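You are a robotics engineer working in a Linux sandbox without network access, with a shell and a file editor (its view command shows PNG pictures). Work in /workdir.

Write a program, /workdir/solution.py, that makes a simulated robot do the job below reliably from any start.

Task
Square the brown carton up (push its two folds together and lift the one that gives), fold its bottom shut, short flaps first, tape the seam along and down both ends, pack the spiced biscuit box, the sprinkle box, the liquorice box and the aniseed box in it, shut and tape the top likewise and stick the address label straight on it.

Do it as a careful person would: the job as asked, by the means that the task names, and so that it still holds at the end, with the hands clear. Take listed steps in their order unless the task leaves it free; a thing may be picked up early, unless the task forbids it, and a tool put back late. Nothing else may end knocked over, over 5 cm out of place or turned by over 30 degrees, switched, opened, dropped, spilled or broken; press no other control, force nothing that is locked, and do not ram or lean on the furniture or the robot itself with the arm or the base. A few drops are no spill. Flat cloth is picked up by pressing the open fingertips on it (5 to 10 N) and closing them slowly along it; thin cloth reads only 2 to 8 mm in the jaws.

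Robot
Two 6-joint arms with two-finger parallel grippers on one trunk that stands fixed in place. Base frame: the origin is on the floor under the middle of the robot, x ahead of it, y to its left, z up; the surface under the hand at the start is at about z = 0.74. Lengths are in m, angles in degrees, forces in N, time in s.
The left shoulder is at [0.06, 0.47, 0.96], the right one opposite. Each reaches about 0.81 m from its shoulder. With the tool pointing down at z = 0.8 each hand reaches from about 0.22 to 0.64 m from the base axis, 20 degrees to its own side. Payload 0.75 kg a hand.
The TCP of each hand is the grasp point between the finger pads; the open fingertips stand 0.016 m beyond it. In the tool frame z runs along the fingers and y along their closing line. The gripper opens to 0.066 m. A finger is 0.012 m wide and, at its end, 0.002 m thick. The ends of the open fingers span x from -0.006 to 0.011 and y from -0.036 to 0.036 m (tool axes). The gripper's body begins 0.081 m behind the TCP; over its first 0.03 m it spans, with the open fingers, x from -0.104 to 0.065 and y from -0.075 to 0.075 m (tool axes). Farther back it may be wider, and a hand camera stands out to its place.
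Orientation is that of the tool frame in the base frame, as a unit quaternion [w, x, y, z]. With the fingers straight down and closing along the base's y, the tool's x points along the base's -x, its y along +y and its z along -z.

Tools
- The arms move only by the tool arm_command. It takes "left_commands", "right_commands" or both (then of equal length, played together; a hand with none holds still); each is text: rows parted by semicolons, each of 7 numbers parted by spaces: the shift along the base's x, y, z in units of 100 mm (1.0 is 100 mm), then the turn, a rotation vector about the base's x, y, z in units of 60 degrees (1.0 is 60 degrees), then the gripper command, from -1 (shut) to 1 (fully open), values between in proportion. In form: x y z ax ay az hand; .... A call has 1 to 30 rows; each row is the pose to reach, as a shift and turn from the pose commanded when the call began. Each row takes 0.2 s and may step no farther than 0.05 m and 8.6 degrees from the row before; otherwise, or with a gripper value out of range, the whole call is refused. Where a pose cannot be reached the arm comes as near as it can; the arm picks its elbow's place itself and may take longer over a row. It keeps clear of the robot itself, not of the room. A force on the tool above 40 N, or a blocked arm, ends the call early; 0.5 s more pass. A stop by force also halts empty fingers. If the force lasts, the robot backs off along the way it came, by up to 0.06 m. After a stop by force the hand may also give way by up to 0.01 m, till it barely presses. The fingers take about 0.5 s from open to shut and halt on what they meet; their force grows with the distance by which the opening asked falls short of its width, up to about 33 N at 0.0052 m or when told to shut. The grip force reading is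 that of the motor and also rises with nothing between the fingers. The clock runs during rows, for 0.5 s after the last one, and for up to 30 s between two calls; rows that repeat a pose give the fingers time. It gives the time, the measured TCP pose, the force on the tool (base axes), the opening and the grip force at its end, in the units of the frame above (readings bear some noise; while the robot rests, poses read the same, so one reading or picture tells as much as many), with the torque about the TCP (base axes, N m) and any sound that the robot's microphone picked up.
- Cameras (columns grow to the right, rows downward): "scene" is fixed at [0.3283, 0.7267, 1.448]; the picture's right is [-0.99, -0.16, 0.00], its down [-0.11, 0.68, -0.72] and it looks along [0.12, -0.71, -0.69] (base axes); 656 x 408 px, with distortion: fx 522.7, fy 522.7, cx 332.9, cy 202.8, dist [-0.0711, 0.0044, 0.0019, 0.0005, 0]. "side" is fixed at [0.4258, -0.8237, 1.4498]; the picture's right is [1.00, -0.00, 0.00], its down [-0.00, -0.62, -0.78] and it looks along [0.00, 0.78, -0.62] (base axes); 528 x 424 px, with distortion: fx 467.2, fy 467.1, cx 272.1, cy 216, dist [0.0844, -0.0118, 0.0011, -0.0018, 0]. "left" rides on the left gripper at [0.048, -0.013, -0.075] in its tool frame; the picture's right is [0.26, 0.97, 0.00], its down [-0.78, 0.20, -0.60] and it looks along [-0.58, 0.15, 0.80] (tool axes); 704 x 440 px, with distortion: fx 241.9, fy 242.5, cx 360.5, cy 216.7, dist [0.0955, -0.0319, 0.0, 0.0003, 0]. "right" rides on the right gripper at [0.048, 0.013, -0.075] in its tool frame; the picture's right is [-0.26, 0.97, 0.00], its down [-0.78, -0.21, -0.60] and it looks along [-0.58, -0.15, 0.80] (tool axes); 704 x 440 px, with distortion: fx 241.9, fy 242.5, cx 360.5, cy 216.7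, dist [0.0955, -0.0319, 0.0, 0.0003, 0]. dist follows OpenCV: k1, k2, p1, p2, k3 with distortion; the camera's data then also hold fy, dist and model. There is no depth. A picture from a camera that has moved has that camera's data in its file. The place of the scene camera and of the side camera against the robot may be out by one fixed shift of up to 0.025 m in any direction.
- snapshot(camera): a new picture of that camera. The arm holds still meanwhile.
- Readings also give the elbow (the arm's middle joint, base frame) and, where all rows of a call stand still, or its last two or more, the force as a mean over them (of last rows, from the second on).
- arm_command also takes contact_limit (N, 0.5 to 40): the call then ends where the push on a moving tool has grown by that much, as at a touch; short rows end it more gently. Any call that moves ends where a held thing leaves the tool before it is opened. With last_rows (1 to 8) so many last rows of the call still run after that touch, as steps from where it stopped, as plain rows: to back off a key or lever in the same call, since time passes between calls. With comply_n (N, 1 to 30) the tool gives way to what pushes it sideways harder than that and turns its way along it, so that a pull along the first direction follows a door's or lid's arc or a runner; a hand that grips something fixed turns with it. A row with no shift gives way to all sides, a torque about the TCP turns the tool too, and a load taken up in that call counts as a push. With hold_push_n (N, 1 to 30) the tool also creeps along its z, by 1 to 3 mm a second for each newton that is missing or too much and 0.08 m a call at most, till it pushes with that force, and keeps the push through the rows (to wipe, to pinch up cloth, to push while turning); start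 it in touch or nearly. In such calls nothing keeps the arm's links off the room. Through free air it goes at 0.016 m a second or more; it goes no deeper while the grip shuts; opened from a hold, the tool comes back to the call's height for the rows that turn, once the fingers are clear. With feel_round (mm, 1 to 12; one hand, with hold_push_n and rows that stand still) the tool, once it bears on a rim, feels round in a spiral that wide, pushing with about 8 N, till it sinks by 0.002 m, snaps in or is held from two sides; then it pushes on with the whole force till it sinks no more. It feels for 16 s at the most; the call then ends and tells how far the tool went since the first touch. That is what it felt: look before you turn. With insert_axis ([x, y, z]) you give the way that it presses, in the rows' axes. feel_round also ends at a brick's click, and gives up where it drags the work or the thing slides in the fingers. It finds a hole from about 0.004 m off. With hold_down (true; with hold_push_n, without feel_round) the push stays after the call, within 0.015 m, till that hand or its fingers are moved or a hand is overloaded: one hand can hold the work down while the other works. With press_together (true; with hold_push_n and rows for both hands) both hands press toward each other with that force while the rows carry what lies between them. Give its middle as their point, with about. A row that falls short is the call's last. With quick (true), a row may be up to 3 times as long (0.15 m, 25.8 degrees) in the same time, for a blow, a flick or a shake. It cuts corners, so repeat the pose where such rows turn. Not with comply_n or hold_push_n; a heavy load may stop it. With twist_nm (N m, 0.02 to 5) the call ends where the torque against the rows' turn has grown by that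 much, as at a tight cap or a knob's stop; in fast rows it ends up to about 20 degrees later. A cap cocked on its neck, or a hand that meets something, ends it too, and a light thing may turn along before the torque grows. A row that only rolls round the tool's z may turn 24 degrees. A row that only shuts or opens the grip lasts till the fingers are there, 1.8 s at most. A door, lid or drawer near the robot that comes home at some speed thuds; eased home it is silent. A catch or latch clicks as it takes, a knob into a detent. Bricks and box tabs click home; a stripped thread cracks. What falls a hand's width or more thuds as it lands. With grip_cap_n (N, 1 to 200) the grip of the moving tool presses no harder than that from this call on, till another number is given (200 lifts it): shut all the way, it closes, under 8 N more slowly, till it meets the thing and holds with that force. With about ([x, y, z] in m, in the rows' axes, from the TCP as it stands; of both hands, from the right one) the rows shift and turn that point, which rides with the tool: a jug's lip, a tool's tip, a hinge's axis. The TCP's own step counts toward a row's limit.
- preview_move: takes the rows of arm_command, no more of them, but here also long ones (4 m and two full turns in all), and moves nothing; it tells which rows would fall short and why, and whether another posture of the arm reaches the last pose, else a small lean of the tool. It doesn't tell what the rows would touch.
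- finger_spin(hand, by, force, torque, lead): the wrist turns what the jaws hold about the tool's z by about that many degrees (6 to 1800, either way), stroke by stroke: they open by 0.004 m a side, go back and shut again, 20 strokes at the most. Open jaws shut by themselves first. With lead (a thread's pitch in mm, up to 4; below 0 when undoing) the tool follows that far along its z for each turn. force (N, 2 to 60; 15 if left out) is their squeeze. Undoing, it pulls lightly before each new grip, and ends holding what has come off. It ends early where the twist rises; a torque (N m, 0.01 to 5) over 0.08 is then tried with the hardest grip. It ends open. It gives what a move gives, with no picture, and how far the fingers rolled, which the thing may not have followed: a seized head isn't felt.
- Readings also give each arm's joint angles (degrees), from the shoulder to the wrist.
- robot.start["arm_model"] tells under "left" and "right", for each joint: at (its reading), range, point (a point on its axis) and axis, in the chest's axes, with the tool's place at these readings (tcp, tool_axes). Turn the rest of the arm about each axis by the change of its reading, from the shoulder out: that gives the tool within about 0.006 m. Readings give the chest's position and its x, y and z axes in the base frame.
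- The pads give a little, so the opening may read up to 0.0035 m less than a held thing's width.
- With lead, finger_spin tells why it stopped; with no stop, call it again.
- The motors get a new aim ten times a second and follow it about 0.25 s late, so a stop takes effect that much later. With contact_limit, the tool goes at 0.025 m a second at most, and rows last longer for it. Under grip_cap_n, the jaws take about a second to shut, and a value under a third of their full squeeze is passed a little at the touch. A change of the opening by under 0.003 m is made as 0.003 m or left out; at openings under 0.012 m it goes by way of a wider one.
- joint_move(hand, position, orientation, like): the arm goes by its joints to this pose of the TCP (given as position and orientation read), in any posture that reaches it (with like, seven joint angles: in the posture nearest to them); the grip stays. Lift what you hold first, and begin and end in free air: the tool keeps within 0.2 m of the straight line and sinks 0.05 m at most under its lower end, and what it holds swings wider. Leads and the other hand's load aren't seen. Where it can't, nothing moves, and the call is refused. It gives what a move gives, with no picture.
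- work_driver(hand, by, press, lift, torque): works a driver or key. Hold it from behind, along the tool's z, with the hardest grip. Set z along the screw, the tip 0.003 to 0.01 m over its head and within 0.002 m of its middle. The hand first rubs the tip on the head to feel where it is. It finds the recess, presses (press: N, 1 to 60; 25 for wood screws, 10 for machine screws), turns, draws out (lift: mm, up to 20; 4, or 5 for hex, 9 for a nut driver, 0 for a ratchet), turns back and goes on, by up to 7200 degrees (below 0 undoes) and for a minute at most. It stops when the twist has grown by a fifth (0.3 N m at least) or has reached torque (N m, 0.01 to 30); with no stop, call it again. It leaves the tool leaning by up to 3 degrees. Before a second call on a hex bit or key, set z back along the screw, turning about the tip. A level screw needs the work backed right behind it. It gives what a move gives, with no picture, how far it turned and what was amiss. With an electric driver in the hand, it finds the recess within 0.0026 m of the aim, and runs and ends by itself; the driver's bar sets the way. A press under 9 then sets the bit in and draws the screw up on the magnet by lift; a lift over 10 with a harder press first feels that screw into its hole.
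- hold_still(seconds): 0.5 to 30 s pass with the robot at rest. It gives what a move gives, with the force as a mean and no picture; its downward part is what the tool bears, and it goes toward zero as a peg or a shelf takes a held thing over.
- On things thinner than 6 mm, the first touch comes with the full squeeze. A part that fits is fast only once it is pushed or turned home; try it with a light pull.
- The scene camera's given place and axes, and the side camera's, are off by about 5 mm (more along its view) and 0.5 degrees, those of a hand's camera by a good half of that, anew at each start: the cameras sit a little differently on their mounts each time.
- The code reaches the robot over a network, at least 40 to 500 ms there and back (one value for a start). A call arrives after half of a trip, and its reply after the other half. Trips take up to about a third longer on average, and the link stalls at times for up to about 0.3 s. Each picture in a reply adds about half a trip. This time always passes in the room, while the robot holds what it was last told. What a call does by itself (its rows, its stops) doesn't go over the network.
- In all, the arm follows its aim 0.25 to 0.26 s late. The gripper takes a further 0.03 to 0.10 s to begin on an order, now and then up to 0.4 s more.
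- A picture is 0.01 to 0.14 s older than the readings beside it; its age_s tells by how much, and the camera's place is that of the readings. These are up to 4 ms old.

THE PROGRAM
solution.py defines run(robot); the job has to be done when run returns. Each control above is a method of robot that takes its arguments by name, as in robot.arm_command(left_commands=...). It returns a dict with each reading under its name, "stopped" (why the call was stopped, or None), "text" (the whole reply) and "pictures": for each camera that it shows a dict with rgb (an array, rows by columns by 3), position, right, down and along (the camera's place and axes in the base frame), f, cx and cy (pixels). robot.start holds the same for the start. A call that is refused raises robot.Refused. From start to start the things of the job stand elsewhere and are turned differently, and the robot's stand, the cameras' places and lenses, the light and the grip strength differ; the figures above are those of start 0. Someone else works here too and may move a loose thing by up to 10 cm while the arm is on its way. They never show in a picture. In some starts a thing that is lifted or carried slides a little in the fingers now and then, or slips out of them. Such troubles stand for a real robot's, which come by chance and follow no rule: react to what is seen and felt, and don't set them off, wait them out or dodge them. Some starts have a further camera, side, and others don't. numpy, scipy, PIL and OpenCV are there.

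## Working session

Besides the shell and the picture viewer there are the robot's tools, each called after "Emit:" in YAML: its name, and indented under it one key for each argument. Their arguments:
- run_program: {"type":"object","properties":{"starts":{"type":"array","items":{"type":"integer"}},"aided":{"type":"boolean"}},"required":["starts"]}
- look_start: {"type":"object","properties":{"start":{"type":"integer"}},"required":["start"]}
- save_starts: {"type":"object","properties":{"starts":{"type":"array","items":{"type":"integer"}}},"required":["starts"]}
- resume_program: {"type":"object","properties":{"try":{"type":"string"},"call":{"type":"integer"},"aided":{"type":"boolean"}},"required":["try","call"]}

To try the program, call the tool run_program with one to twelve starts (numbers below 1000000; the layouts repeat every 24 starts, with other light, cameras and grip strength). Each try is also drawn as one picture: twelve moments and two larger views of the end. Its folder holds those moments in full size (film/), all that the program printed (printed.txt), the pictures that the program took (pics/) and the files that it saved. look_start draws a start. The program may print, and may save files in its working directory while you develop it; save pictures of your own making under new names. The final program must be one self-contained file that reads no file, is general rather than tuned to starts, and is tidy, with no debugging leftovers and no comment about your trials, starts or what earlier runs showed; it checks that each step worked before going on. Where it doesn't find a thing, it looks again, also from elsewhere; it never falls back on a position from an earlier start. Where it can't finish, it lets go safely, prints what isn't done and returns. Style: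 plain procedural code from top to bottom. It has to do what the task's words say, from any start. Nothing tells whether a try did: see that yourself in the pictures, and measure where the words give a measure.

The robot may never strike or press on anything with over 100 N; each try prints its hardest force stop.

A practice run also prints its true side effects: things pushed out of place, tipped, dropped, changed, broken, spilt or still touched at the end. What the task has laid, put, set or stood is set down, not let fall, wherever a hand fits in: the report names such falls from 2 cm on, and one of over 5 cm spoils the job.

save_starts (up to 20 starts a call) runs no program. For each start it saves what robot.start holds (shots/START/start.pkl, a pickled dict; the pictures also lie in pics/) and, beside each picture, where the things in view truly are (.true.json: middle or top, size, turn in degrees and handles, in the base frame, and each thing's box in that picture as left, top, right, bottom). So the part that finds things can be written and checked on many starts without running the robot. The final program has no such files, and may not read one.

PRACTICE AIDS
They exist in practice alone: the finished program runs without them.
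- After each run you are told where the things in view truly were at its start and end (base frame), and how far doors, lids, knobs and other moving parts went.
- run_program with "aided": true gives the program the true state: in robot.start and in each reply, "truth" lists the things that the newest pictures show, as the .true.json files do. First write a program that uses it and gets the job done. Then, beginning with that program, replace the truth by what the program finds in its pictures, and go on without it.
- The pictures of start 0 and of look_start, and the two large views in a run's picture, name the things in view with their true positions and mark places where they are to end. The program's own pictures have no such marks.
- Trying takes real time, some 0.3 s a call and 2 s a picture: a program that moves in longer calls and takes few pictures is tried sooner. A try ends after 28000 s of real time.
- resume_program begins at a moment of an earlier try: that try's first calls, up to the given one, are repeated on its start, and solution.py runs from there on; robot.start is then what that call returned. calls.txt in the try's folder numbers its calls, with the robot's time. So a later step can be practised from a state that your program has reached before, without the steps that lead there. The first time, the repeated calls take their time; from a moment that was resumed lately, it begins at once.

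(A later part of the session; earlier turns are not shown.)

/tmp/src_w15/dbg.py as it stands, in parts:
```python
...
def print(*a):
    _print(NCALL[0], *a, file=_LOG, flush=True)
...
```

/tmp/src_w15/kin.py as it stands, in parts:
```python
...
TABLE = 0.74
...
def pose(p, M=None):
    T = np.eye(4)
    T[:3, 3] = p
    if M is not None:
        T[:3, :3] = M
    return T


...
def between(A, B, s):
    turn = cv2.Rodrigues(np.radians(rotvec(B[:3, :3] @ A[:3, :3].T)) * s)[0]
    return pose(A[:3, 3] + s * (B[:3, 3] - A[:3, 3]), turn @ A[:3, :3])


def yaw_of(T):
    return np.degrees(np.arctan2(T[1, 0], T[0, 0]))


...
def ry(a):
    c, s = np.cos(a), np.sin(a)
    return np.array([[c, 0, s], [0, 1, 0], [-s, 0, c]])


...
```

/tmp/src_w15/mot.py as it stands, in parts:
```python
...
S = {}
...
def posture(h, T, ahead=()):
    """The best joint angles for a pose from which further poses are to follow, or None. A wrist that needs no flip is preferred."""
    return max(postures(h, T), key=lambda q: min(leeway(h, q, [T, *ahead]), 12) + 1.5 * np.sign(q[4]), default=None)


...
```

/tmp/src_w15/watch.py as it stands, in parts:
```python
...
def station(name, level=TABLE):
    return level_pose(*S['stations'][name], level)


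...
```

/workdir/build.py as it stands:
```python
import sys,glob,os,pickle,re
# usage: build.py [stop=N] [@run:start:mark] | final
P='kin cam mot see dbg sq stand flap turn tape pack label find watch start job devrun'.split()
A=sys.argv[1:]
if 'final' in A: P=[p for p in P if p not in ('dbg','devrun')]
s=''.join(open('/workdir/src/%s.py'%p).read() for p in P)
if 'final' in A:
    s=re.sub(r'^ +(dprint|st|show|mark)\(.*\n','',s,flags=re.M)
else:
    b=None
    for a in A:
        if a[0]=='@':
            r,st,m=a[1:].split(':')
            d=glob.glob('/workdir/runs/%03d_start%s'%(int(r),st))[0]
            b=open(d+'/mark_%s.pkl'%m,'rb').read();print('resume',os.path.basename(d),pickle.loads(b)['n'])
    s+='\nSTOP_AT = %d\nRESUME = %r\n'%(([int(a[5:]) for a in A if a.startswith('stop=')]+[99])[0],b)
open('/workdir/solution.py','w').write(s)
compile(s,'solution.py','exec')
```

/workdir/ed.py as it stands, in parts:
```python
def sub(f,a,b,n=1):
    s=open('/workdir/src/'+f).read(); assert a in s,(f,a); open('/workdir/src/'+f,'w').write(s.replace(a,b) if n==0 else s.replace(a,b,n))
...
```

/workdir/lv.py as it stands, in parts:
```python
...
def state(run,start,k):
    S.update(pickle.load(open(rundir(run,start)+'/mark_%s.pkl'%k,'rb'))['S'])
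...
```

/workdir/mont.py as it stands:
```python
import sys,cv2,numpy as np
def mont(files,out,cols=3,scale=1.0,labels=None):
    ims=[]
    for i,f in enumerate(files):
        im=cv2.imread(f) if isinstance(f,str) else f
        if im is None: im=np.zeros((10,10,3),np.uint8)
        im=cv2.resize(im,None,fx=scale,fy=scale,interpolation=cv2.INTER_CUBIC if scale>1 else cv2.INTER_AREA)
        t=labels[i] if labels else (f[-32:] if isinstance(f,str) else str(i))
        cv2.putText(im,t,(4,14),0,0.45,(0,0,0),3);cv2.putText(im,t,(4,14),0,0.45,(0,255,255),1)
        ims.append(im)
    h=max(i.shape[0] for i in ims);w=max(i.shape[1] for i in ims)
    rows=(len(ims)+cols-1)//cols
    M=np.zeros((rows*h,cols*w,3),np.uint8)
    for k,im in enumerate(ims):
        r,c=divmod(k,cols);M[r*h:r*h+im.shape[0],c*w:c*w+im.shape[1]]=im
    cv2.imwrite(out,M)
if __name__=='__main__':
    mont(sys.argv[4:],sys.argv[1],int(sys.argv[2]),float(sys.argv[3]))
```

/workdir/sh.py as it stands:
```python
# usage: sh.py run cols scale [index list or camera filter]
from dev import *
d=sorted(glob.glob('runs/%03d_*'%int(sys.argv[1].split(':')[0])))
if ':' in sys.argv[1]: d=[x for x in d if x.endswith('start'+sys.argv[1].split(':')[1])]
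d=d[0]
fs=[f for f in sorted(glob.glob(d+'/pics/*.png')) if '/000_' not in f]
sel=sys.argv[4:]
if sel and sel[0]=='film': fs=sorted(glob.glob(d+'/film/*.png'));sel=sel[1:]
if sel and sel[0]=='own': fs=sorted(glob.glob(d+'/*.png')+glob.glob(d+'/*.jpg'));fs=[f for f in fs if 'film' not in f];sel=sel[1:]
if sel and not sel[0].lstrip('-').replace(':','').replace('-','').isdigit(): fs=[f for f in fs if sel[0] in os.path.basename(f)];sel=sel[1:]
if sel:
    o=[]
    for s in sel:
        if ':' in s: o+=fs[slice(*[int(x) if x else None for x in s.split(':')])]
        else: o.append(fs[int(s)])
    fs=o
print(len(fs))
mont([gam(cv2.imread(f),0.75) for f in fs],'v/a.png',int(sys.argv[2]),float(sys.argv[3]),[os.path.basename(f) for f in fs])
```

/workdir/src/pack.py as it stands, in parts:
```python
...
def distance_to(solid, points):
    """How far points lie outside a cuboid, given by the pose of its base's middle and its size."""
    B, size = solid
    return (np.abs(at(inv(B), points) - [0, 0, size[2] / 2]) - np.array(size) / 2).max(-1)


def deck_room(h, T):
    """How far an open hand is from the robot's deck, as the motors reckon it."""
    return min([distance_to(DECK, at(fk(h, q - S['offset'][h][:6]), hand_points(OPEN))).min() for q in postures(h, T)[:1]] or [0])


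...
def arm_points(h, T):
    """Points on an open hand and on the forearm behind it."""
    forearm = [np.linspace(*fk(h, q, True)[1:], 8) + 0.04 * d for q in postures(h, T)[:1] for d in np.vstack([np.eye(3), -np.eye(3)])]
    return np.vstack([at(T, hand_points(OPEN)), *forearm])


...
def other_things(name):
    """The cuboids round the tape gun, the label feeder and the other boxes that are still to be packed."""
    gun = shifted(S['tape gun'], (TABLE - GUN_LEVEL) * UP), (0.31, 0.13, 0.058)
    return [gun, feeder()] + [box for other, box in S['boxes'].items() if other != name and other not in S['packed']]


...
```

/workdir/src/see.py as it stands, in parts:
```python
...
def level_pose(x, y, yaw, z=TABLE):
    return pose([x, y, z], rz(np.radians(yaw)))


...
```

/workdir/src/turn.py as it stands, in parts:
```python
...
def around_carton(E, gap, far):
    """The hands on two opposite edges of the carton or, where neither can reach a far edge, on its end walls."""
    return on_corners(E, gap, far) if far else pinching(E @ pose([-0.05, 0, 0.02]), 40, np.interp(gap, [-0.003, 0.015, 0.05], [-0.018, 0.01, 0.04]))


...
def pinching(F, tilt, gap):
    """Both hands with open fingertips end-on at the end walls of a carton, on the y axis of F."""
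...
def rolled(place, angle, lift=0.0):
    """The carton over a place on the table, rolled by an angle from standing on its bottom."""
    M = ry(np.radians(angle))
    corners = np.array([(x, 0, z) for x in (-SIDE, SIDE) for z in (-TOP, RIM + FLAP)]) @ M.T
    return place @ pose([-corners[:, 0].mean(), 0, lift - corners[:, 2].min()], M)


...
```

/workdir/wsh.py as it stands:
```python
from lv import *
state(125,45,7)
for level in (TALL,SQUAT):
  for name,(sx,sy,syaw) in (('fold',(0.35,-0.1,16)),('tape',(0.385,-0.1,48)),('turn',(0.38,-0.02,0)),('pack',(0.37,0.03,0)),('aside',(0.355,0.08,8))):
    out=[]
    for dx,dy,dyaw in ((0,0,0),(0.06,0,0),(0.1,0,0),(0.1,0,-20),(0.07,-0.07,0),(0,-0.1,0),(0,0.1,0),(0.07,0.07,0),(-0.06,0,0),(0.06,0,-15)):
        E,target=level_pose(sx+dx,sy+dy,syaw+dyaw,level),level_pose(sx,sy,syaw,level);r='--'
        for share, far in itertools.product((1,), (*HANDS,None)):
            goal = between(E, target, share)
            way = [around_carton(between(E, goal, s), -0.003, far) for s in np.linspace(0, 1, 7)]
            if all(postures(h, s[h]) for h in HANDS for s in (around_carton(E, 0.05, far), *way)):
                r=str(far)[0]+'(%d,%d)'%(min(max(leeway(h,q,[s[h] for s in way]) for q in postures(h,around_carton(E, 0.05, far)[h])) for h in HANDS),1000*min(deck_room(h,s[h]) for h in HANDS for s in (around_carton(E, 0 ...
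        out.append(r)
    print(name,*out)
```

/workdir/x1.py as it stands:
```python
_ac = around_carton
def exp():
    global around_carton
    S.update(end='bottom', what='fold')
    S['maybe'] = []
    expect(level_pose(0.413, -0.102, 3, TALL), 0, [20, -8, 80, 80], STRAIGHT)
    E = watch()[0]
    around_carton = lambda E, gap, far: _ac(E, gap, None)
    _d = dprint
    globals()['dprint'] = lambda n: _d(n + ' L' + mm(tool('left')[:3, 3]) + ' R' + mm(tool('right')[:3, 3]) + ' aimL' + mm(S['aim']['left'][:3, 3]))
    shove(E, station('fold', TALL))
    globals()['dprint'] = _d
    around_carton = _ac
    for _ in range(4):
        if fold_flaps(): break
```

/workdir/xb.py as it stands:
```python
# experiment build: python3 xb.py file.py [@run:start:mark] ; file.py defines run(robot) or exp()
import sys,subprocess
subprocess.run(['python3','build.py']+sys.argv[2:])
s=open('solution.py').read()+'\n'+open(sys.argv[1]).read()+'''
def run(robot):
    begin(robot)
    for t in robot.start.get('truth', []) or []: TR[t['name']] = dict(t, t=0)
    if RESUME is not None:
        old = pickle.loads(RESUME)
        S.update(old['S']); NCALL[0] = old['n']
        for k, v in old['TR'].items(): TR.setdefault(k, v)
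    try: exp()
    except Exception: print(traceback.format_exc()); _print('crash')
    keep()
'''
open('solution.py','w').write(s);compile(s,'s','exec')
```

Emit:
resume_program:
  try: "127_start45"
  call: 232
  aided: true

```text
start 45: the program ran to its end; ended at 473 s after 73 calls; force stops 0; side effects: none; picture: runs/132_start45/film.png
truly, at the start (base frame, m): brown carton middle [0.315, 0.009, 0.742], turned -99.0 degrees; spiced biscuit box middle [0.248, 0.309, 0.76], turned 88.0 degrees; brown carton inside top [0.271, 0.016, 0.828], turned -99.0 degrees; sprinkle box middle [0.342, 0.218, 0.76], turned 107.0 degrees; liquorice box middle [0.471, 0.274, 0.755], turned 111.0 degrees; aniseed box middle [0.523, 0.135, 0.756], turned 73.0 degrees; address label middle [0.673, -0.387, 0.815], turned -75.0 degrees; brown carton back wall middle [0.29, -0.159, 0.752], turned to 178.0 degrees (shut 90.0, open 0.0); brown carton back top flap middle [0.382, -0.173, 0.752], turned to 0.0 degrees (shut 90.0, open 0.0); brown carton front top flap middle [0.408, -0.005, 0.742], turned to 0.0 degrees (shut 90.0, open 0.0); brown carton left wall middle [0.32, 0.044, 0.749], turned to 2.0 degrees (shut 90.0, open 0.0); brown carton left top flap middle [0.409, 0.03, 0.749], turned to 0.0 degrees (shut 90.0, open 0.0); brown carton back bottom flap middle [0.197, -0.145, 0.752], turned to 0.0 degrees (shut 90.0, open 0.0); brown carton front bottom flap middle [0.222, 0.023, 0.742], turned to 0.0 degrees (shut 90.0, open 0.0); brown carton left bottom flap middle [0.232, 0.057, 0.749], turned to 0.0 degrees (shut 90.0, open 0.0); blue tape gun middle [0.415, -0.436, 0.769], turned -12.0 degrees
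truly, at the end (base frame, m): brown carton middle [0.404, -0.093, 0.876], turned -86.0 degrees; spiced biscuit box middle [0.248, 0.309, 0.76], turned 88.0 degrees; brown carton inside top [0.49, -0.088, 0.921], turned -86.0 degrees; sprinkle box middle [0.381, 0.364, 0.76], turned -139.0 degrees; liquorice box middle [0.471, 0.274, 0.755], turned 111.0 degrees; aniseed box middle [0.497, 0.42, 0.756], turned 144.0 degrees; address label middle [0.673, -0.387, 0.815], turned -75.0 degrees; brown carton right wall middle [0.498, -0.208, 0.876], turned to 90.5 degrees (shut 90.0, open 0.0); brown carton right bottom flap middle [0.495, -0.165, 0.927], turned to 84.8 degrees (shut 90.0, open 0.0); brown carton right top flap middle [0.498, -0.208, 0.787], turned to 0.0 degrees (shut 90.0, open 0.0); blue tape gun middle [0.415, -0.436, 0.769], turned -12.0 degrees; brown carton front bottom flap middle [0.42, -0.092, 0.967], turned to 21.5 degrees (shut 90.0, open 0.0); brown carton left wall middle [0.483, 0.035, 0.876], turned to 90.5 degrees (shut 90.0, open 0.0); brown carton front top flap middle [0.404, -0.093, 0.783], turned to -0.3 degrees (shut 90.0, open 0.0); brown carton left bottom flap middle [0.486, -0.008, 0.929], turned to 81.7 degrees (shut 90.0, open 0.0); brown carton left top flap middle [0.483, 0.035, 0.787], turned to 0.0 degrees (shut 90.0, open 0.0)
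truly, parts that move: brown carton back wall turns from 90 (shut) to 0 (open) degrees: 178 at the start, 89.5 to 178 on the way, 89.5 at the end; brown carton back top flap turns from 90 (shut) to 0 (open) degrees: 0 at the start, 0 to 0 on the way, 0 at the end; brown carton front top flap turns from 90 (shut) to 0 (open) degrees: 0 at the start, -0.5 to 0 on the way, -0.3 at the end; brown carton left wall turns from 90 (shut) to 0 (open) degrees: 2 at the start, 2 to 90.6 on the way, 90.5 at the end; brown carton left top flap turns from 90 (shut) to 0 (open) degrees: 0 at the start, 0 to 0 on the way, 0 at the end; brown carton back bottom flap turns from 90 (shut) to 0 (open) degrees: 0 at the start, -7.8 to 0 on the way, -7.7 at the end; brown carton front bottom flap turns from 90 (shut) to 0 (open) degrees: 0 at the start, 0 to 21.5 on the way, 21.5 at the end; brown carton left bottom flap turns from 90 (shut) to 0 (open) degrees: 0 at the start, 0 to 81.9 on the way, 81.7 at the end
```

```bash
cd /workdir; grep -v bare runs/132_start45/log.txt | cut -c1-170 | head -40
```

```text
149   watch q0.88 tall [415 -102] y3 a-0 [20 -7 79 80] ERR -2 -0 y-0.0 | C[325 -107 876] y-87 t90 w90 L82 R85 F22 B-8 F[-8  4 -3][-7  0 -4]
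157   caged left L372 27 901 R383 -244 904 aimL358 13 908 | C[326 -112 876] y-88 t90 w90 L82 R85 F22 B-8~ F[-5 18  0][ -4 -14   0]
158   shoved L271 -0 904 R337 -232 907 aimL269 -1 908 | C[347 -91 876] y-83 t90 w90 L82 R85 F22 B-8~ F[ 2 -4 -2][ 5  1 -2]
164   watch q0.86 tall [435 -80] y6 a0 [24 -8 72 74] ERR -3 -0 y-0.2 | C[347 -90 876] y-84 t90 w90 L82 R85 F22 B-8 F[-4  2 -2][-6  1 -3]
171   caged None | C[358 -97 876] y-83 t90 w90 L82 R85 F22 B-8~ F[-6 14  1][  0 -12   2]
172   shoved | C[368 -91 876] y-84 t90 w90 L82 R85 F22 B-8~ F[ 4 -4 -2][ 5  2 -2]
178   watch q0.82 tall [456 -81] y5 a-0 [24 -7 67 72] ERR -3 2 y-1.6 | C[368 -91 876] y-84 t90 w90 L82 R85 F22 B-8 F[-6  3 -2][-6  0 -4]
185   caged None | C[379 -95 876] y-85 t90 w90 L82 R85 F22 B-8~ F[-6 16  0][ -5 -11   1]
186   shoved | C[385 -90 876] y-86 t90 w90 L82 R85 F22 B-8~ F[ 4 -4 -3][ 4  2 -2]
192   watch q0.79 tall [473 -82] y3 a0 [24 -7 65 74] ERR -3 2 y-1.3 | C[385 -90 876] y-86 t90 w90 L82 R85 F22 B-8 F[-4  2 -2][-6  0 -3]
200   caged None | C[387 -92 876] y-88 t90 w90 L82 R85 F22 B-8~ F[-6 15  1][ -3 -12   1]
201   shoved | C[393 -93 876] y-86 t90 w90 L82 R85 F22 B-8~ F[ 3 -4 -3][ 5  1 -2]
207   watch q0.76 tall [481 -85] y3 a0 [24 -7 67 74] ERR -3 2 y-1.3 | C[393 -93 876] y-86 t90 w90 L82 R85 F22 B-8 F[-6  3 -3][-4  0 -3]
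215   caged None | C[396 -95 876] y-88 t90 w91 L82 R85 F22 B-8~ F[-7 15  0][ -4 -12   0]
216   shoved | C[404 -93 876] y-86 t90 w90 L82 R85 F22 B-8~ F[ 3 -6 -1][ 4  1 -1]
```

```bash
cd /workdir && python3 - <<'E'
from ed import *
sub('turn.py',"pinching(E @ pose([-0.05, 0, 0.02]), 40, np.interp(gap, [-0.003, 0.015, 0.05], [-0.018, 0.01, 0.04]))","pinching(E @ pose([-0.02, 0, 0.03]), 12, np.interp(gap, [-0.003, 0.015, 0.05], [-0.018, 0.01, 0.03]))")
E
python3 wsh.py; python3 xb.py x1.py @125:45:7
```

```text
fold l(19,68) l(19,85) N(29,46) r(18,59) N(29,46) l(6,67) l(26,68) l(26,85) l(11,38) r(23,59)
tape l(30,114) l(30,117) l(30,117) l(14,117) l(25,117) l(29,115) l(30,113) l(30,117) l(30,71) l(28,117)
turn l(18,66) N(30,118) N(30,118) r(25,88) N(26,118) r(27,69) l(21,66) N(30,118) l(21,40) r(27,88)
pack l(27,59) N(28,108) N(28,108) r(21,78) N(28,108) l(11,58) l(29,59) l(15,77) l(29,40) r(22,78)
aside l(30,60) l(30,77) l(20,77) N(13,75) l(21,77) l(28,60) l(30,60) l(30,77) l(30,40) N(13,75)
fold l(12,29) l(13,51) l(1,51) r(13,12) N(18,45) l(4,28) l(14,30) l(16,51) l(3,0) r(17,12)
tape l(28,114) l(29,118) l(24,118) l(9,118) l(18,118) l(22,115) l(28,114) l(29,118) l(21,55) l(21,118)
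turn l(12,25) N(24,117) N(21,117) r(18,54) r(6,54) r(20,31) l(15,26) N(22,117) l(15,-6) r(20,54)
pack l(19,21) l(4,40) N(22,108) r(15,45) r(3,45) l(6,21) l(22,22) l(9,40) l(21,-14) r(16,45)
aside l(20,23) l(22,40) l(14,40) N(17,75) l(15,40) l(12,23) l(24,23) l(24,40) l(20,-9) l(5,34)
resume 125_start45 144
```

Emit:
resume_program:
  try: "127_start45"
  call: 232
  aided: true

```text
start 45: the program ran to its end; ended at 456 s after 46 calls; force stops 0; side effects: none; picture: runs/133_start45/film.png
truly, at the start (base frame, m): brown carton middle [0.315, 0.009, 0.742], turned -99.0 degrees; spiced biscuit box middle [0.248, 0.309, 0.76], turned 88.0 degrees; brown carton inside top [0.271, 0.016, 0.828], turned -99.0 degrees; sprinkle box middle [0.342, 0.218, 0.76], turned 107.0 degrees; liquorice box middle [0.471, 0.274, 0.755], turned 111.0 degrees; aniseed box middle [0.523, 0.135, 0.756], turned 73.0 degrees; address label middle [0.673, -0.387, 0.815], turned -75.0 degrees; brown carton back wall middle [0.29, -0.159, 0.752], turned to 178.0 degrees (shut 90.0, open 0.0); brown carton back top flap middle [0.382, -0.173, 0.752], turned to 0.0 degrees (shut 90.0, open 0.0); brown carton front top flap middle [0.408, -0.005, 0.742], turned to 0.0 degrees (shut 90.0, open 0.0); brown carton left wall middle [0.32, 0.044, 0.749], turned to 2.0 degrees (shut 90.0, open 0.0); brown carton left top flap middle [0.409, 0.03, 0.749], turned to 0.0 degrees (shut 90.0, open 0.0); brown carton back bottom flap middle [0.197, -0.145, 0.752], turned to 0.0 degrees (shut 90.0, open 0.0); brown carton front bottom flap middle [0.222, 0.023, 0.742], turned to 0.0 degrees (shut 90.0, open 0.0); brown carton left bottom flap middle [0.232, 0.057, 0.749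], turned to 0.0 degrees (shut 90.0, open 0.0); blue tape gun middle [0.415, -0.436, 0.769], turned -12.0 degrees
truly, at the end (base frame, m): brown carton middle [0.258, -0.152, 0.876], turned -60.0 degrees; spiced biscuit box middle [0.248, 0.309, 0.76], turned 88.0 degrees; brown carton inside top [0.334, -0.109, 0.921], turned -60.0 degrees; sprinkle box middle [0.381, 0.364, 0.76], turned -139.0 degrees; liquorice box middle [0.471, 0.274, 0.755], turned 111.0 degrees; aniseed box middle [0.497, 0.42, 0.756], turned 144.0 degrees; address label middle [0.673, -0.387, 0.815], turned -75.0 degrees; brown carton right bottom flap middle [0.374, -0.178, 0.925], turned to 87.6 degrees (shut 90.0, open 0.0); brown carton back bottom flap middle [0.383, -0.083, 0.957], turned to 46.7 degrees (shut 90.0, open 0.0); brown carton right wall middle [0.395, -0.216, 0.876], turned to 89.3 degrees (shut 90.0, open 0.0); brown carton left bottom flap middle [0.295, -0.042, 0.925], turned to 87.3 degrees (shut 90.0, open 0.0); brown carton front bottom flap middle [0.284, -0.137, 0.959], turned to 42.8 degrees (shut 90.0, open 0.0); brown carton left wall middle [0.274, -0.004, 0.876], turned to 89.3 degrees (shut 90.0, open 0.0); brown carton back wall middle [0.41, -0.068, 0.876], turned to 90.7 degrees (shut 90.0, open 0.0); blue tape gun middle [0.415, -0.436, 0.769], turned -12.0 degrees; brown carton right top flap middle [0.394, -0.216, 0.787], turned to 0.0 degrees (shut 90.0, open 0.0)
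truly, parts that move: brown carton back wall turns from 90 (shut) to 0 (open) degrees: 178 at the start, 89.1 to 178 on the way, 90.7 at the end; brown carton back top flap turns from 90 (shut) to 0 (open) degrees: 0 at the start, -0.5 to 0.5 on the way, 0 at the end; brown carton front top flap turns from 90 (shut) to 0 (open) degrees: 0 at the start, 0 to 1.1 on the way, 1.1 at the end; brown carton left wall turns from 90 (shut) to 0 (open) degrees: 2 at the start, 2 to 90.9 on the way, 89.3 at the end; brown carton left top flap turns from 90 (shut) to 0 (open) degrees: 0 at the start, 0 to 0 on the way, 0 at the end; brown carton back bottom flap turns from 90 (shut) to 0 (open) degrees: 0 at the start, -9 to 80.7 on the way, 46.7 at the end; brown carton front bottom flap turns from 90 (shut) to 0 (open) degrees: 0 at the start, 0 to 86.8 on the way, 42.8 at the end; brown carton left bottom flap turns from 90 (shut) to 0 (open) degrees: 0 at the start, 0 to 100.1 on the way, 87.3 at the end
```

```bash
cd /workdir; grep -v bare runs/133_start45/log.txt | cut -c1-170 | head -40
```

```text
149   watch q0.88 tall [414 -102] y3 a-0 [20 -7 79 80] ERR -2 -0 y-0.0 | C[325 -107 876] y-87 t90 w90 L82 R85 F22 B-8 F[-8  4 -3][-7  0 -4]
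157   caged left L406 32 913 R413 -245 910 aimL388 18 911 | C[338 -111 876] y-88 t90 w90 L82 R85 F22 B-8 F[-6 20  6][  0 -15   0]
158   shoved L319 21 912 R381 -250 910 aimL297 11 911 | C[282 -132 876] y-77 t90 w90 L82 R85 F22 B-8 F[ 1 14  1][  0 -16   2]
165   watch q0.84 tall [355 -107] y14 a-1 [19 -9 78 73] ERR -4 0 y-0.0 | C[270 -129 876] y-76 t90 w90 L82 R85 F22 B-8 F[-3  1 -2][ 0  0 -3]
173   grasp 2.5 | C[268 -129 876] y-77 t90 w91 L81 R85 F20 B-8 F[0 2 1][ 2 -2  5]
174   L | C[268 -133 876] y-75 t90 w91 L81 R85 F20 B-9 F[ 0  0 11][-2  2  1]
175   L | C[267 -134 876] y-75 t90 w90 L98 R84 F20 B-8 F[2 0 5][-2  1  0]
176   near | C[267 -132 877] y-75 t90 w90 L100 R87 F48 B-8 F[ 1 -1  4][-6 -1  0]
179   far45 38 62 68 | C[260 -143 877] y-68 t90 w91 L86 R88 F49 B26 F[ 6 -3  5][-7 -4  0]
180   far 5 -3 16 | C[261 -142 876] y-68 t90 w90 L89 R89 F48 B76 F[0 1 9][-5  0  0]
184   both | C[262 -139 876] y-67 t90 w89 L90 R90 F87 B81 F[ 2 -1  6][0 2 6]
185   rest | C[258 -152 876] y-60 t90 w89 L87 R88 F43 B47 F[ 1  0 -3][4 2 0]
190   watch q0.86 tall [335 -110] y30 a-2 [42 45 34 75] ERR -5 0 y-0.6 | C[258 -152 876] y-60 t90 w89 L87 R88 F43 B47 F[-1  0 -3][-6  0 -4]
```

```bash
cd /workdir && grep -B1 "not where" runs/125_start25/log.txt | cut -c1-90; grep -n "^4[2-4][0-9] " runs/125_start47/log.txt | cut -c1-200 | head -20; sed -n 428,434p runs/125_start47/calls.txt
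```

```text
229   bare [0.    0.    0.204 0.   ] | C[330 -163 876] y-42 t90 w88 L88 R88 F45 B48 F[ 0 -
229 Trouble: the carton is not where it was
--
543   bare [0.    0.    0.056 0.01 ] | C[471 27 792] y-92 t90 w88 L-0 R94 F-1 B1 F[1 0 2][
543 Trouble: the carton is not where it was
--
609   bare [0.    0.01  0.082 0.   ] | C[465 27 792] y-90 t90 w89 L88 R99 F50 B45 F[ 2 -1 
609 Trouble: the carton is not where it was
--
657   bare [0.    0.    0.184 0.   ] | C[451 -36 792] y-45 t90 w89 L88 R99 F50 B44 F[ 1 -1
657 Trouble: the carton is not where it was
158:425   watch q0.84 tall [382 -21] y2 a-1 [86 87 85 84] ERR 0 1 y-0.7 | C[290 -22 876] y-88 t90 w89 L90 R90 F90 B90 F[ 2 -1  1][0 0 2]
159:430   bare [0. 0. 0. 0.] | C[290 -22 876] y-88 t90 w89 L90 R90 F90 B90 F[-4  1  2][-2  0  1]
160:431   pinched | C[304 -20 877] y-88 t90 w89 L90 R90 F90 B90 F[-4 15  4][ -4 -13   4]
161:432   STOP stopped in row 27 (right hand): the force on the tool passed its limit at 40 N (the readings are from after th
162:432 Trouble: a move was cut short: stopped in row 27 (right hand): the force on the tool passed its limit at 40 N (the readings are from after the stop); the commanded pose is now the measured one
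163:443   watch q0.86 lying [347 31] y3 a90 [87 89 84 86] ERR 1 -0 y-0.6 | C[344 32 742] y-87 t0 w89 L90 R90 F90 B90 F[-4  0 -1][-6 -1 -2]
428 681.1 s snapshot
429 681.2 s snapshot
430 681.3 s snapshot
431 683.2 s arm_command
432 689.3 s arm_command
433 690.4 s arm_command
434 691.6 s arm_command
```

```bash
cd /workdir && cat src/sq.py src/stand.py src/label.py
```

```text
CORNER = {'left': np.array([-0.003, 0, 0.016]), 'right': np.array([0.008, 0, 0.016])}


def pusher(h, y, z, lean):
    """A hand leaning outward with a corner of its fingertips at (y, z) of the lying carton."""
    a = np.radians(lean)
    M = frame([0, MIRROR[h] * np.sin(a), -np.cos(a)], x=[0, 1, 0])
    return pose(np.array([0, y, z]) - M @ CORNER[h], M)


def on_arc(C, angle, squeeze=0.003, down=0.0):
    """Both hands on the two folds while the short walls stand at an angle."""
    t = np.radians(angle)
    left, right = np.interp(angle, [25, 60, 100], [15, 32, 53]), np.interp(angle, [25, 55, 100, 135, 150], [20, 5, -30, -32, -22])
    face, past = np.radians(13 - right), 0.012
    y = -LONG / 2 - SHORT * np.cos(t) - 0.003 * np.sin(t) - past * np.sin(face) + squeeze
    z = 0.005 + SHORT * np.sin(t) - past * np.cos(face) - down
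    up = np.interp(angle, [30, 54], [0, 0.005])
    return {'left': C @ pusher('left', LONG / 2 + CARD * np.sin(t) - up * np.cos(t) - squeeze, 0.011 * np.sin(np.radians(left)) + up, left),
            'right': C @ pusher('right', y, z, right)}


def push_folds(C, height):
    """Pushes the folds together and lifts the upper one. True once the carton has opened."""
    across = C[:3, 1]
    start = {'left': C @ pusher('left', LONG / 2 + 0.008, 0.006, 15), 'right': C @ pusher('right', -LONG / 2 - SHORT - 0.012, height, 20)}
    travel({h: shifted(T, 0.1 * UP) for h, T in start.items()}, 0.88)
    settle({h: shifted(T, 0.1 * UP) for h, T in start.items()}, 0.006)
    go({h: shifted(T, 0.02 * UP) for h, T in start.items()})
    check_carton()
    go(dict(start, left_grip=0.05, right_grip=0.05, step=0.006), rest=1)
    settle(start, 0.001, 3)
    lift, drag, flat, before = 0.0, [], None, None
    for _ in range(60):
        tips = {h: at(inv(C), at(tool(h), CORNER[h])) for h in HANDS}
        span, push = np.linalg.norm((tips['left'] - tips['right'])[1:]), -force('right') @ across
        if span > LONG + SHORT + 0.004:
            drag = drag[-1:] + [np.clip(push, 0, 8)]
        push -= np.mean(drag or [3])
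        if span < LONG + SHORT - 0.008 and lift < 0.04:
            return False
        if flat is None and push > 4 and span < LONG + SHORT + 0.004 and before - span < 0.0007:
            flat = span
        before = span
        if flat and lift > 0.05 and span < flat - 0.005:
            return True
        if flat and (push > 8 or lift < 0.02) and lift < 0.07:
            lift += 0.005 if lift < 0.02 else 0.008
        station = steer({'left': C @ pusher('left', 0, 0, 15), 'right': C @ pusher('right', 0, height + lift, 20)},
                        free=across, limit=0.008 if flat else 0.002)
        station['left'][2, 3] = S['aim']['left'][2, 3] + np.clip((force('left')[2] - 7) / 2500, -0.0015, 0.0015)
        station['left'][:3, 3] -= across * np.clip(tips['left'][1] - LONG / 2, 0, 0.003) * (force('left') @ across < 22)
        station['right'][:3, 3] += across * np.clip(((13 if lift < 0.07 else 19) - push) / 2000, -0.001, 0.002 + lift / 30)
        if not go(station, rest=1, may_stop=True):
            return False
        show('%.0f %.1f %.0f' % (lift * 1000, span * 1000, push), 1)
    return False


def drag(C, goal):
    """Slides the flat carton to a goal under the fingertips of both hands."""
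    def pressing(F, heights):
        return {h: F @ pose([-0.02, y, z] - leaning(h, lean[h]) @ [0.008, 0, 0.016], leaning(h, lean[h]))
                for h, y, z in zip(HANDS, (0.06, -0.19), heights)}

    lean = {'left': np.interp(C[1, 3], [-0.1, 0], [45, 25]), 'right': np.interp(C[1, 3], [0.05, 0.14], [15, 25])}
    way, heights = [between(C, goal, s) for s in np.linspace(0, 1, 2 + int(apart(C, goal) / 0.035))], np.array([0.002, 0.004])
    travel(pressing(C, (0.04, 0.04)), 0.86, {h: [pressing(F, heights)[h] for F in way] for h in HANDS}, left_grip=0.05, right_grip=0.05)
    check_carton()
    expect(goal, 2, STRAIGHT, STRAIGHT)
    go(pressing(C, heights), step=0.007, rest=1)
    for F in [C] + way:
        heights -= np.clip([(15 - force(h)[2]) / 4000 for h in HANDS], -0.003, 0.003)
        go(pressing(F, heights), step=0.012, turn=3, rest=1)
    dprint('dragged %s' % mm(heights))
    go({h: tool(h) for h in HANDS}, pressing(goal, (0.04, 0.04)), step=0.015)


def open_out(C, angle):
    """With both hands on the folds, raises the walls from an angle and bends them well past square so that they stay."""
    D, half = station('open'), max(angle, 55)
    expect(D, 85, STRAIGHT, STRAIGHT)
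    go(*[on_arc(C, a, 0.008 if a == angle else 0.005) for a in np.arange(angle, half + 1, 8)], step=0.006)
    dprint('half')
    go(*[on_arc(between(C, D, s), half, 0.005) for s in np.linspace(0, 1, 5)], step=0.012, turn=3)
    go(*[on_arc(D, a) for a in np.arange(half + 5, 101, 8)], step=0.008)
    go({'right': on_arc(D, 103, 0.003, 0.005)['right']}, step=0.008, rest=2)
    dprint('103')
    left = S['aim']['left']
    go({'left': shifted(left, [0, 0.03, 0.005]), 'step': 0.005}, {'left': shifted(left, [0, 0.09, 0.15])}, {'left': shifted(left, [0, 0.25, 0.25])})
    go(*[{'right': on_arc(D, a, 0, 0.003)['right']} for a in (112, 120, 126, 132, 137, 142)], step=0.008, rest=2)
    dprint('142')
    go(*[{'right': on_arc(D, a, 0, 0.003)['right']} for a in range(135, 78, -8)], step=0.012)
    go({'right': shifted(S['aim']['right'], [0, -0.04, 0.06])})


def square_up():
    C, angle, _ = watch()
    if angle > 70:
        return True
    if angle > 15:
        travel({h: backed(T, 0.03) for h, T in on_arc(C, angle, -0.025).items()}, headroom(), left_grip=0.05, right_grip=0.05)
        go(on_arc(C, angle, -0.025), on_arc(C, angle, 0), step=0.008)
        open_out(C, angle)
    elif apart(C, station('flat')) > 0.03:
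        drag(C, station('flat'))
    elif push_folds(C, 0.008):
        open_out(C, 30)
    else:
        raise RuntimeError('the carton did not open')
    return False


def on_flap(T, bend):
    """The right hand on the upper long flap of the lying tube T, with that flap bent outward."""
    flap = T @ pose([-DEEP / 2, 0, SHORT / 2 + CARD / 2], ry(np.radians(bend)))
    return flap @ pose([0.016 - FLAP, 0, 0], frame(rz(np.radians(25))[:, 0], x=[0, -1, 0]))


def stand_up(T, E):
    """Takes the lying tube T by a flap and rolls it on to its top flaps at E."""
    low = shifted(on_flap(T, 25), -0.012 * UP)
    edge = np.array([RIM + FLAP, 0, -SHORT / 2 - CARD])
    start, end = at(T, edge), at(E, [-SHORT / 2 - CARD, 0, -RIM - FLAP])
    way = []
    for a in range(10, 91, 10):
        s = min(a / 60, 1)
        R = between(T, E, s)[:3, :3] @ ry(np.radians(a))
        tube = pose(start + s * (end - start) + 0.015 * np.sin(np.pi * s) * UP - R @ edge, R)
        way.append(on_flap(tube, np.interp(a, [0, 60, 90], [25, 20, 0])))
    travel({'right': backed(low, 0.05)}, 1.02, {'right': [low] + way}, right_grip=OPEN)
    check_carton()
    go({'right': shifted(low, -0.012 * UP), 'step': 0.012}, {'rows': 1}, {'right': low, 'right_grip': 0.03},
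       {'right': on_flap(T, 25), 'right_grip': SHUT, 'rows': 3}, rest=3)
    dprint('flap %.1f' % (opening('right') * 1000))
    check_grip('right', CARD)
    expect(E, 0, STRAIGHT, STRAIGHT)
    go(*[{'right': A} for A in way], step=0.02, turn=5, rest=1)
    release('right')


def stand_on_end():
    C, angle, _ = watch()
    if C[2, 3] == TALL:
        return True
    stand_up(C @ pose([0, -SHORT * np.cos(np.radians(angle)), SHORT * np.sin(np.radians(angle)) + CARD - SHORT / 2]), station('fold', TALL))
    return False


LABEL, LABEL_LEVEL, NIP, SLANT = np.array([0.114, 0.076]), 0.815, 0.013, 35


def on_label(L, along, up):
    """The right hand pointing along the label L, its fingertips one over the other at a place from the label's free end."""
    M = ry(np.radians(SLANT)) @ frame([1, 0, 0], x=[0, 1, 0])
    return L @ pose([along - LABEL[0] / 2, 0, up] - M @ [0.0025, 0, 0.016], M)


def dabbing(h, L, along, across, up):
    """A hand's shut fingertips at a place on the label L."""
    M = rz(-np.pi / 2) @ leaning(h, 35 if h == 'left' else 10)
    return L @ pose([along, across, up] - M @ [0.008, 0, 0.016], M)


def take_label():
    """Looks at the label, nips its free end and draws it off the feeder."""
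    for _ in range(3):
        before = S['label']
        travel({'right': sighting('right', at(before, [-0.1, 0, 0.16]), before[:3, 3], 20)}, 0.92, right_grip=OPEN)
        L, quality = fit_label([look('right')], LABEL_LEVEL, before[:3, 3], yaw_of(before) + np.arange(-12, 13, 4))
        dprint('label %.2f' % quality)
        S['label'] = L if quality > 0.55 else search('label', find_label, before[:3, 3])[0]
        if apart(S['label'], before) < 0.025:
            break
    L = S['label']
    start, T = on_label(L, NIP - 0.035, 0.004), on_label(L, NIP, 0)
    travel({'right': shifted(start, 0.05 * UP)}, 0.87, {'right': [start, T]}, right_grip=0.026)
    for goal in (start, T):
        go({'right': goal}, step=0.01, rest=1)
        settle({'right': goal})
    go({'right': on_label(L, 0.0175, 0.0143), 'right_grip': SHUT, 'rows': 2}, rest=3)
    S['carried']['right'] = {'points': np.array([[0, 0, 0.1]])}
    go({'right': on_label(L, -0.0145, 0.075)}, step=0.015, rest=1)


def label_in_hand():
    """Whether the right hand's camera sees white paper before the shut fingertips."""
    view = look('right')
    view['T'] = inv(view['tool']) @ view['read'] @ small_pose(S['mount']['right'])
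    paper = sample(grey_colour(view) * (whiteness(view) > 0.4), project(view, lattice((-0.02, 0.02), (-0.005, 0.005), (0.026, 0.036), 9).reshape(9, 81, 3)))
    dprint('paper %.2f' % paper.max(1).mean())
    return paper.max(1).mean() > 0.25


def label_lies_on(G):
    """Whether the last look at the carton showed the label, straight, near the place G."""
    views = [v for v in S['views'] if v['camera'] in HANDS]
    L, quality = fit_label(views, G[2, 3], G[:3, 3], yaw_of(G) + np.arange(-12, 13, 4))
    dprint('lies %.2f %s %.1f' % (quality, mm(at(inv(G), L[:3, 3])[:2]), yaw_of(inv(G) @ L)))
    return quality > 0.6 and abs(yaw_of(inv(G) @ L)) < 8


def stick_label():
    """Lays the label down, far end first, on the near half of the top and dabs it on all over."""
    G = watch()[0] @ pose([-0.042, 0, TOP], rz(np.pi / 2))
    if 'right' not in S['carried']:
        if S.get('labelled') and label_lies_on(G):
            return True
        if not bring_to('label', 0.03):
            return False
        take_label()
    travel({'right': on_label(G, 0.0405, 0.1)}, 0.94)
    if not label_in_hand():
        del S['carried']['right']
        raise RuntimeError('the label is not in the fingers')
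    check_carton()
    go({'right': on_label(G, 0.0405, 0.085)}, rest=1)
    settle({'right': on_label(G, 0.0405, 0.085)})
    travel({'left': dabbing('left', G, 0.14, 0, 0.04)}, 0.95, {'left': [dabbing('left', G, 0.03, 0, 0)]}, left_grip=SHUT)
    go({'right': on_label(G, 0.0405, 0.069)}, step=0.005, rest=1)
    S['labelled'] = True
    del S['carried']['right']
    arc = [(np.interp(a, [8.5, 43], [0.0975, 0.1005]), np.radians(a)) for a in (38, 32, 26, 20, 14, 8.5)]
    go(*[{'right': on_label(G, LABEL[0] - r * np.cos(a), r * np.sin(a))} for r, a in arc], step=0.005, rest=1)
    go({'left': dabbing('left', G, 0.03, 0, 0.03), 'step': 0.03}, {'left': dabbing('left', G, 0.03, 0, 0.004)}, step=0.008, rest=1)
    press_down('left', dabbing('left', G, 0.03, 0, -0.01), 8)
    go({'right_grip': 0.012, 'rows': 3}, {'right': on_label(G, -0.0185, 0.0203)}, step=0.006, rest=1)
    go({'right': on_label(G, -0.025, 0.06), 'left': dabbing('left', G, 0.03, 0, 0.03)}, step=0.02)
    travel({'left': REST['left'], 'right': dabbing('right', G, 0.042, 0.02, 0.03)}, 0.92, right_grip=SHUT)
    for along, across in itertools.product((0.042, 0, -0.042), (0.02, -0.02)):
        go(*[{'right': dabbing('right', G, along, across, up), 'rows': 2} for up in (0.015, -0.012, -0.012, 0.015)], step=0.014)
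    return False
```

```bash
cd /workdir && cat > w1.py <<'E'
from lv import *
state(125,47,9)
print(S['tape gun'][:3,3],yaw_of(S['tape gun']),S['shift'],S['stations']['pack'],S['stations']['turn'])
goal=station('pack');start=level_pose(0.382,-0.021,2)
gun=other_things('x')[0]
for s in np.linspace(0,1,13):
    angle=180-90*np.clip(1.2*s-0.1,0,1)
    C = rolled(between(start, goal, s), angle, np.interp(s, [0, 0.1, 0.85, 1], [0, 0.03, 0.03, -0.002]))
    T=pinching(C@pose([-0.035,0,-0.005],ry(np.radians(-90))),np.interp(s,[0.5,1],[0,15]),-0.018)['right']
    P=arm_points('right',T);q=posture('right',T)
    print('%.2f'%s,T[:3,3],'low %.0f'%((P[:,2].min()-TABLE)*1000),'gun %.0f'%(1000*distance_to(gun,P).min()),'deck %.0f'%(1000*deck_room('right',T)),q.round())
E
python3 w1.py; grep -h "carried" runs/12[45]_*/log.txt | cut -d'|' -f2 | sed 's/.*F\[/F[/;' | awk 'NR%2==1' | tr '\n' ' '; python3 sh.py 125:47 2 0.8 side 2>/dev/null; ls runs/125_start47/pics | grep -E "^4[5-9][0-9]_(side|scene)" | head
```

```text
[ 0.415 -0.532  0.769] 2.269606755895576 [0. 0. 0.] [0.37 0.03 0.  ] [ 0.38 -0.02  0.  ]
0.00 [ 0.421 -0.141  0.882] low 67 gun 85 deck 208 [ 19.  41. 110. 105.  82. -63.]
0.08 [ 0.42  -0.137  0.907] low 92 gun 109 deck 206 [ 20.  37. 111. 105.  81. -60.]
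0.17 [ 0.411 -0.133  0.93 ] low 112 gun 113 deck 194 [ 21.  33. 114. 106.  80. -67.]
0.25 [ 0.401 -0.129  0.943] low 124 gun 118 deck 182 [ 22.  30. 116. 107.  79. -75.]
0.33 [ 0.39  -0.125  0.953] low 135 gun 122 deck 172 [ 23.  27. 118. 108.  78. -84.]
0.42 [ 0.38  -0.121  0.958] low 142 gun 127 deck 162 [ 25.  25. 120. 110.  77. -94.]
0.50 [ 0.369 -0.117  0.958] low 147 gun 131 deck 148 [  26.   24.  122.  111.   77. -104.]
0.58 [ 0.359 -0.113  0.954] low 151 gun 135 deck 136 [  27.   24.  123.  110.   75. -112.]
0.67 [ 0.35  -0.109  0.946] low 144 gun 138 deck 124 [  28.   23.  124.  109.   73. -122.]
0.75 [ 0.34  -0.104  0.933] low 135 gun 142 deck 113 [  30.   23.  125.  110.   70. -132.]
0.83 [ 0.332 -0.1    0.917] low 124 gun 147 deck 104 [  32.   23.  127.  112.   67. -143.]
0.92 [ 0.324 -0.096  0.883] low 97 gun 138 deck 96 [  34.   27.  128.  117.   65. -158.]
1.00 [ 0.323 -0.091  0.866] low 83 gun 144 deck 94 [  35.   29.  127.  117.   63. -159.]
F[-4 19 12][ -3 -29  10] F[-2 24 15][ -6 -34  14] F[ 1 20 13][ -5 -28   9] F[-5 21 15][ -6 -31  13] F[-2 22 14][ -6 -31  12] F[ 0 16 12][ -3 -27   8] F[-4 21 12][ -7 -29  10] F[-2 21 12][ -4 -32  12] F[-1 19 14][ -5 -28  13] F[-1 19 14][ -6 -31  12] F[-2 21 15][ -6 -32  14] F[-6 16 10][ -5 -21   9] F[-5 20 11][ -3 -28  10] F[-2 21 13][ -4 -29  11] F[-2 22 11][ -4 -30  10] F[-3 16 11][ -5 -28   9] F[-1 24 11][ -6 -31  14] F[-2 20 13][ -6 -31  13] F[-4 27  9][ -1 -26  12] 65
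452_scene.json
452_scene.png
453_side.json
453_side.png
460_scene.json
460_scene.png
461_side.json
461_side.png
465_scene.json
465_scene.png
```

```bash
cd /workdir && cat src/kin.py && python3 build.py final && python3 - <<'E'
import ast,re,collections
s=open('/workdir/solution.py').read();t=ast.parse(s)
names=collections.Counter(n.id for n in ast.walk(t) if isinstance(n,ast.Name) and isinstance(n.ctx,ast.Load))
top=[]
for n in t.body:
    if isinstance(n,ast.FunctionDef): top.append(n.name)
    elif isinstance(n,ast.Assign): top+=[x.id for x in ast.walk(n.targets[0]) if isinstance(x,ast.Name)]
    elif isinstance(n,(ast.Import,ast.ImportFrom)): top+=[a.asname or a.name for a in n.names]
print('unused',[x for x in top if not names[x]])
for f in t.body:
    if isinstance(f,ast.FunctionDef):
        st={n.id for n in ast.walk(f) if isinstance(n,ast.Name) and isinstance(n.ctx,ast.Store)}|{a.arg for a in f.args.args}
        ld={n.id for n in ast.walk(f) if isinstance(n,ast.Name) and isinstance(n.ctx,ast.Load)}
        if st-ld-{'_'}: print(f.name,st-ld-{'_'})
print(len(s.split('\n')),'lines; long:',sum(len(l)>140 for l in s.split('\n')),max(map(len,s.split('\n'))))
print('no doc:',[f.name for f in t.body if isinstance(f,ast.FunctionDef) and not ast.get_docstring(f) and f.end_lineno-f.lineno>7])
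E
```

```text
import functools
import itertools

import numpy as np
import cv2
from scipy.ndimage import gaussian_filter1d
from scipy.optimize import least_squares
from scipy.spatial.transform import Rotation as Rot

UP = np.array([0.0, 0.0, 1.0])
TABLE = 0.74
SHOULDER = {'left': np.array([0.06, 0.47, 0.96]), 'right': np.array([0.06, -0.47, 0.96])}
MIRROR = {'left': -1.0, 'right': 1.0}
JOINT_LO = np.array([-175.0, -104.0, 2.0, -175.0, -105.0, -175.0])
JOINT_HI = np.array([175.0, 70.0, 157.0, 175.0, 126.0, 175.0])


def unit(v):
    v = np.asarray(v, float)
    return v / np.linalg.norm(v)


def rot(axis, deg):
    return cv2.Rodrigues(unit(axis) * np.radians(deg))[0]


def rotvec(M):
    return np.degrees(Rot.from_matrix(M).as_rotvec())


def from_quat(q):
    return Rot.from_quat([q[1], q[2], q[3], q[0]]).as_matrix()


def frame(z, x=None, y=None):
    z = unit(z)
    if x is None:
        x = np.cross(y, z)
    x = unit(np.asarray(x, float) - z * np.dot(x, z))
    return np.column_stack([x, np.cross(z, x), z])


def pose(p, M=None):
    T = np.eye(4)
    T[:3, 3] = p
    if M is not None:
        T[:3, :3] = M
    return T


def shifted(T, d):
    return pose(T[:3, 3] + np.asarray(d, float), T[:3, :3])


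def inv(T):
    return pose(-T[:3, :3].T @ T[:3, 3], T[:3, :3].T)


def at(T, p):
    return np.asarray(p, float) @ T[:3, :3].T + T[:3, 3]


def between(A, B, s):
    turn = cv2.Rodrigues(np.radians(rotvec(B[:3, :3] @ A[:3, :3].T)) * s)[0]
    return pose(A[:3, 3] + s * (B[:3, 3] - A[:3, 3]), turn @ A[:3, :3])


def yaw_of(T):
    return np.degrees(np.arctan2(T[1, 0], T[0, 0]))


def apart(A, B):
    """How far two poses differ at the most, for points within 0.12 m of them."""
    return np.linalg.norm((A - B)[:3, 3]) + 0.12 * np.radians(np.linalg.norm(rotvec(A[:3, :3].T @ B[:3, :3])))


def rx(a):
    c, s = np.cos(a), np.sin(a)
    return np.array([[1, 0, 0], [0, c, -s], [0, s, c]])


def ry(a):
    c, s = np.cos(a), np.sin(a)
    return np.array([[c, 0, s], [0, 1, 0], [-s, 0, c]])


def rz(a):
    c, s = np.cos(a), np.sin(a)
    return np.array([[c, -s, 0], [s, c, 0], [0, 0, 1]])


TOOL_IN_FLANGE = np.array([[0, 0, 1.0], [0, 1, 0], [-1, 0, 0]])
UPPER_ARM = np.array([0.05955, 0, 0.3])
FOREARM, HAND = 0.3, 0.2


def fk(h, q, chain=False):
    m = MIRROR[h]
    a = np.radians(q)
    R2 = rz(m * a[0]) @ ry(a[1])
    elbow = SHOULDER[h] + R2 @ UPPER_ARM
    R3 = R2 @ ry(a[2] - np.pi / 2)
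    wrist = elbow + R3[:, 0] * FOREARM
    R6 = R3 @ rx(m * a[3]) @ ry(a[4]) @ rx(m * a[5])
    T = pose(wrist + R6[:, 0] * HAND, R6 @ TOOL_IN_FLANGE)
    return (T, elbow, wrist) if chain else T


def ik(h, T):
    """Joint solutions (elbow up, facing forward), the usual wrist posture first."""
    m = MIRROR[h]
    w = T[:3, 3] - T[:3, 2] * HAND - SHOULDER[h]
    d, r, l1 = np.linalg.norm(w), np.hypot(w[0], w[1]), np.linalg.norm(UPPER_ARM)
    if not 0.1 < d < l1 + FOREARM - 0.002:
        return []
    yaw = np.arctan2(w[1], w[0])
    rise = np.arctan2(w[2], r) + np.arccos((l1 * l1 + d * d - FOREARM ** 2) / (2 * l1 * d))
    q2 = np.arctan2(UPPER_ARM[2], UPPER_ARM[0]) - rise
    pitch = -np.arctan2(w[2] - l1 * np.sin(rise), r - l1 * np.cos(rise))
    W = (rz(yaw) @ ry(pitch)).T @ T[:3, :3] @ TOOL_IN_FLANGE.T
    out = []
    for s in (1, -1):
        q5 = s * np.arccos(np.clip(W[0, 0], -1, 1))
        q4 = np.arctan2(s * W[1, 0], -s * W[2, 0])
        q6 = np.arctan2(s * W[0, 1], s * W[0, 2])
        q = np.degrees([m * yaw, q2, pitch - q2 + np.pi / 2, m * q4, q5, m * q6])
        if np.all(q > JOINT_LO) and np.all(q < JOINT_HI):
            out.append(q)
    return out


def small_pose(x):
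    """A pose from a shift in mm and a rotation vector in degrees."""
    return pose(np.asarray(x[:3]) / 1000, cv2.Rodrigues(np.radians(x[3:6]))[0])
unused ['least_squares', 'rot', 'on_level', 'run']
survey {'agree'}
2183 lines; long: 13 156
no doc: ['fk', 'square_up', 'fold_flaps', 'return_gun', 'tape_seam', 'put_in', 'pack']
```

```bash
cd /workdir && for d in runs/12[45]_*; do grep -A3 -E "^[0-9]+ +rest \|" $d/log.txt | grep watch | sed -E 's/.* a-?[0-9]+ \[ *(-?[0-9]+) +(-?[0-9]+).* F(-?[0-9]+)~? B(-?[0-9]+).*/\1,\2(\3,\4)/' ; done | tr '\n' ' '
```

```text
46,51(46,48) 45,50(44,50) 24,54(52,43) 25,54(52,46) 45,48(46,47) 45,51(51,44) 44,50(44,48) 45,52(52,43) 45,51(43,50) 45,54(52,43) 46,49(45,47) 46,51(51,45) 45,49(44,49) 44,53(52,43) 45,51(44,51) 45,53(52,44) 48,49(45,48) 46,50(44,48) 46,53(52,44) 46,52(45,48) 39,51(50,45) 45,51(50,45) 46,51(44,50) 45,54(52,44) 45,50(44,50) 46,52(52,44) 45,47(45,48) 46,52(52,45) 46,49(44,49) 43,53(52,44) 47,51(45,48) 46,54(51,44) 44,49(44,50) 42,53(52,43) 44,52(44,49) 36,33(33,30) 27,27(27,28) 48,45(45,48) 46,49(49,45) 44,48(44,48) 42,48(47,45) 
```

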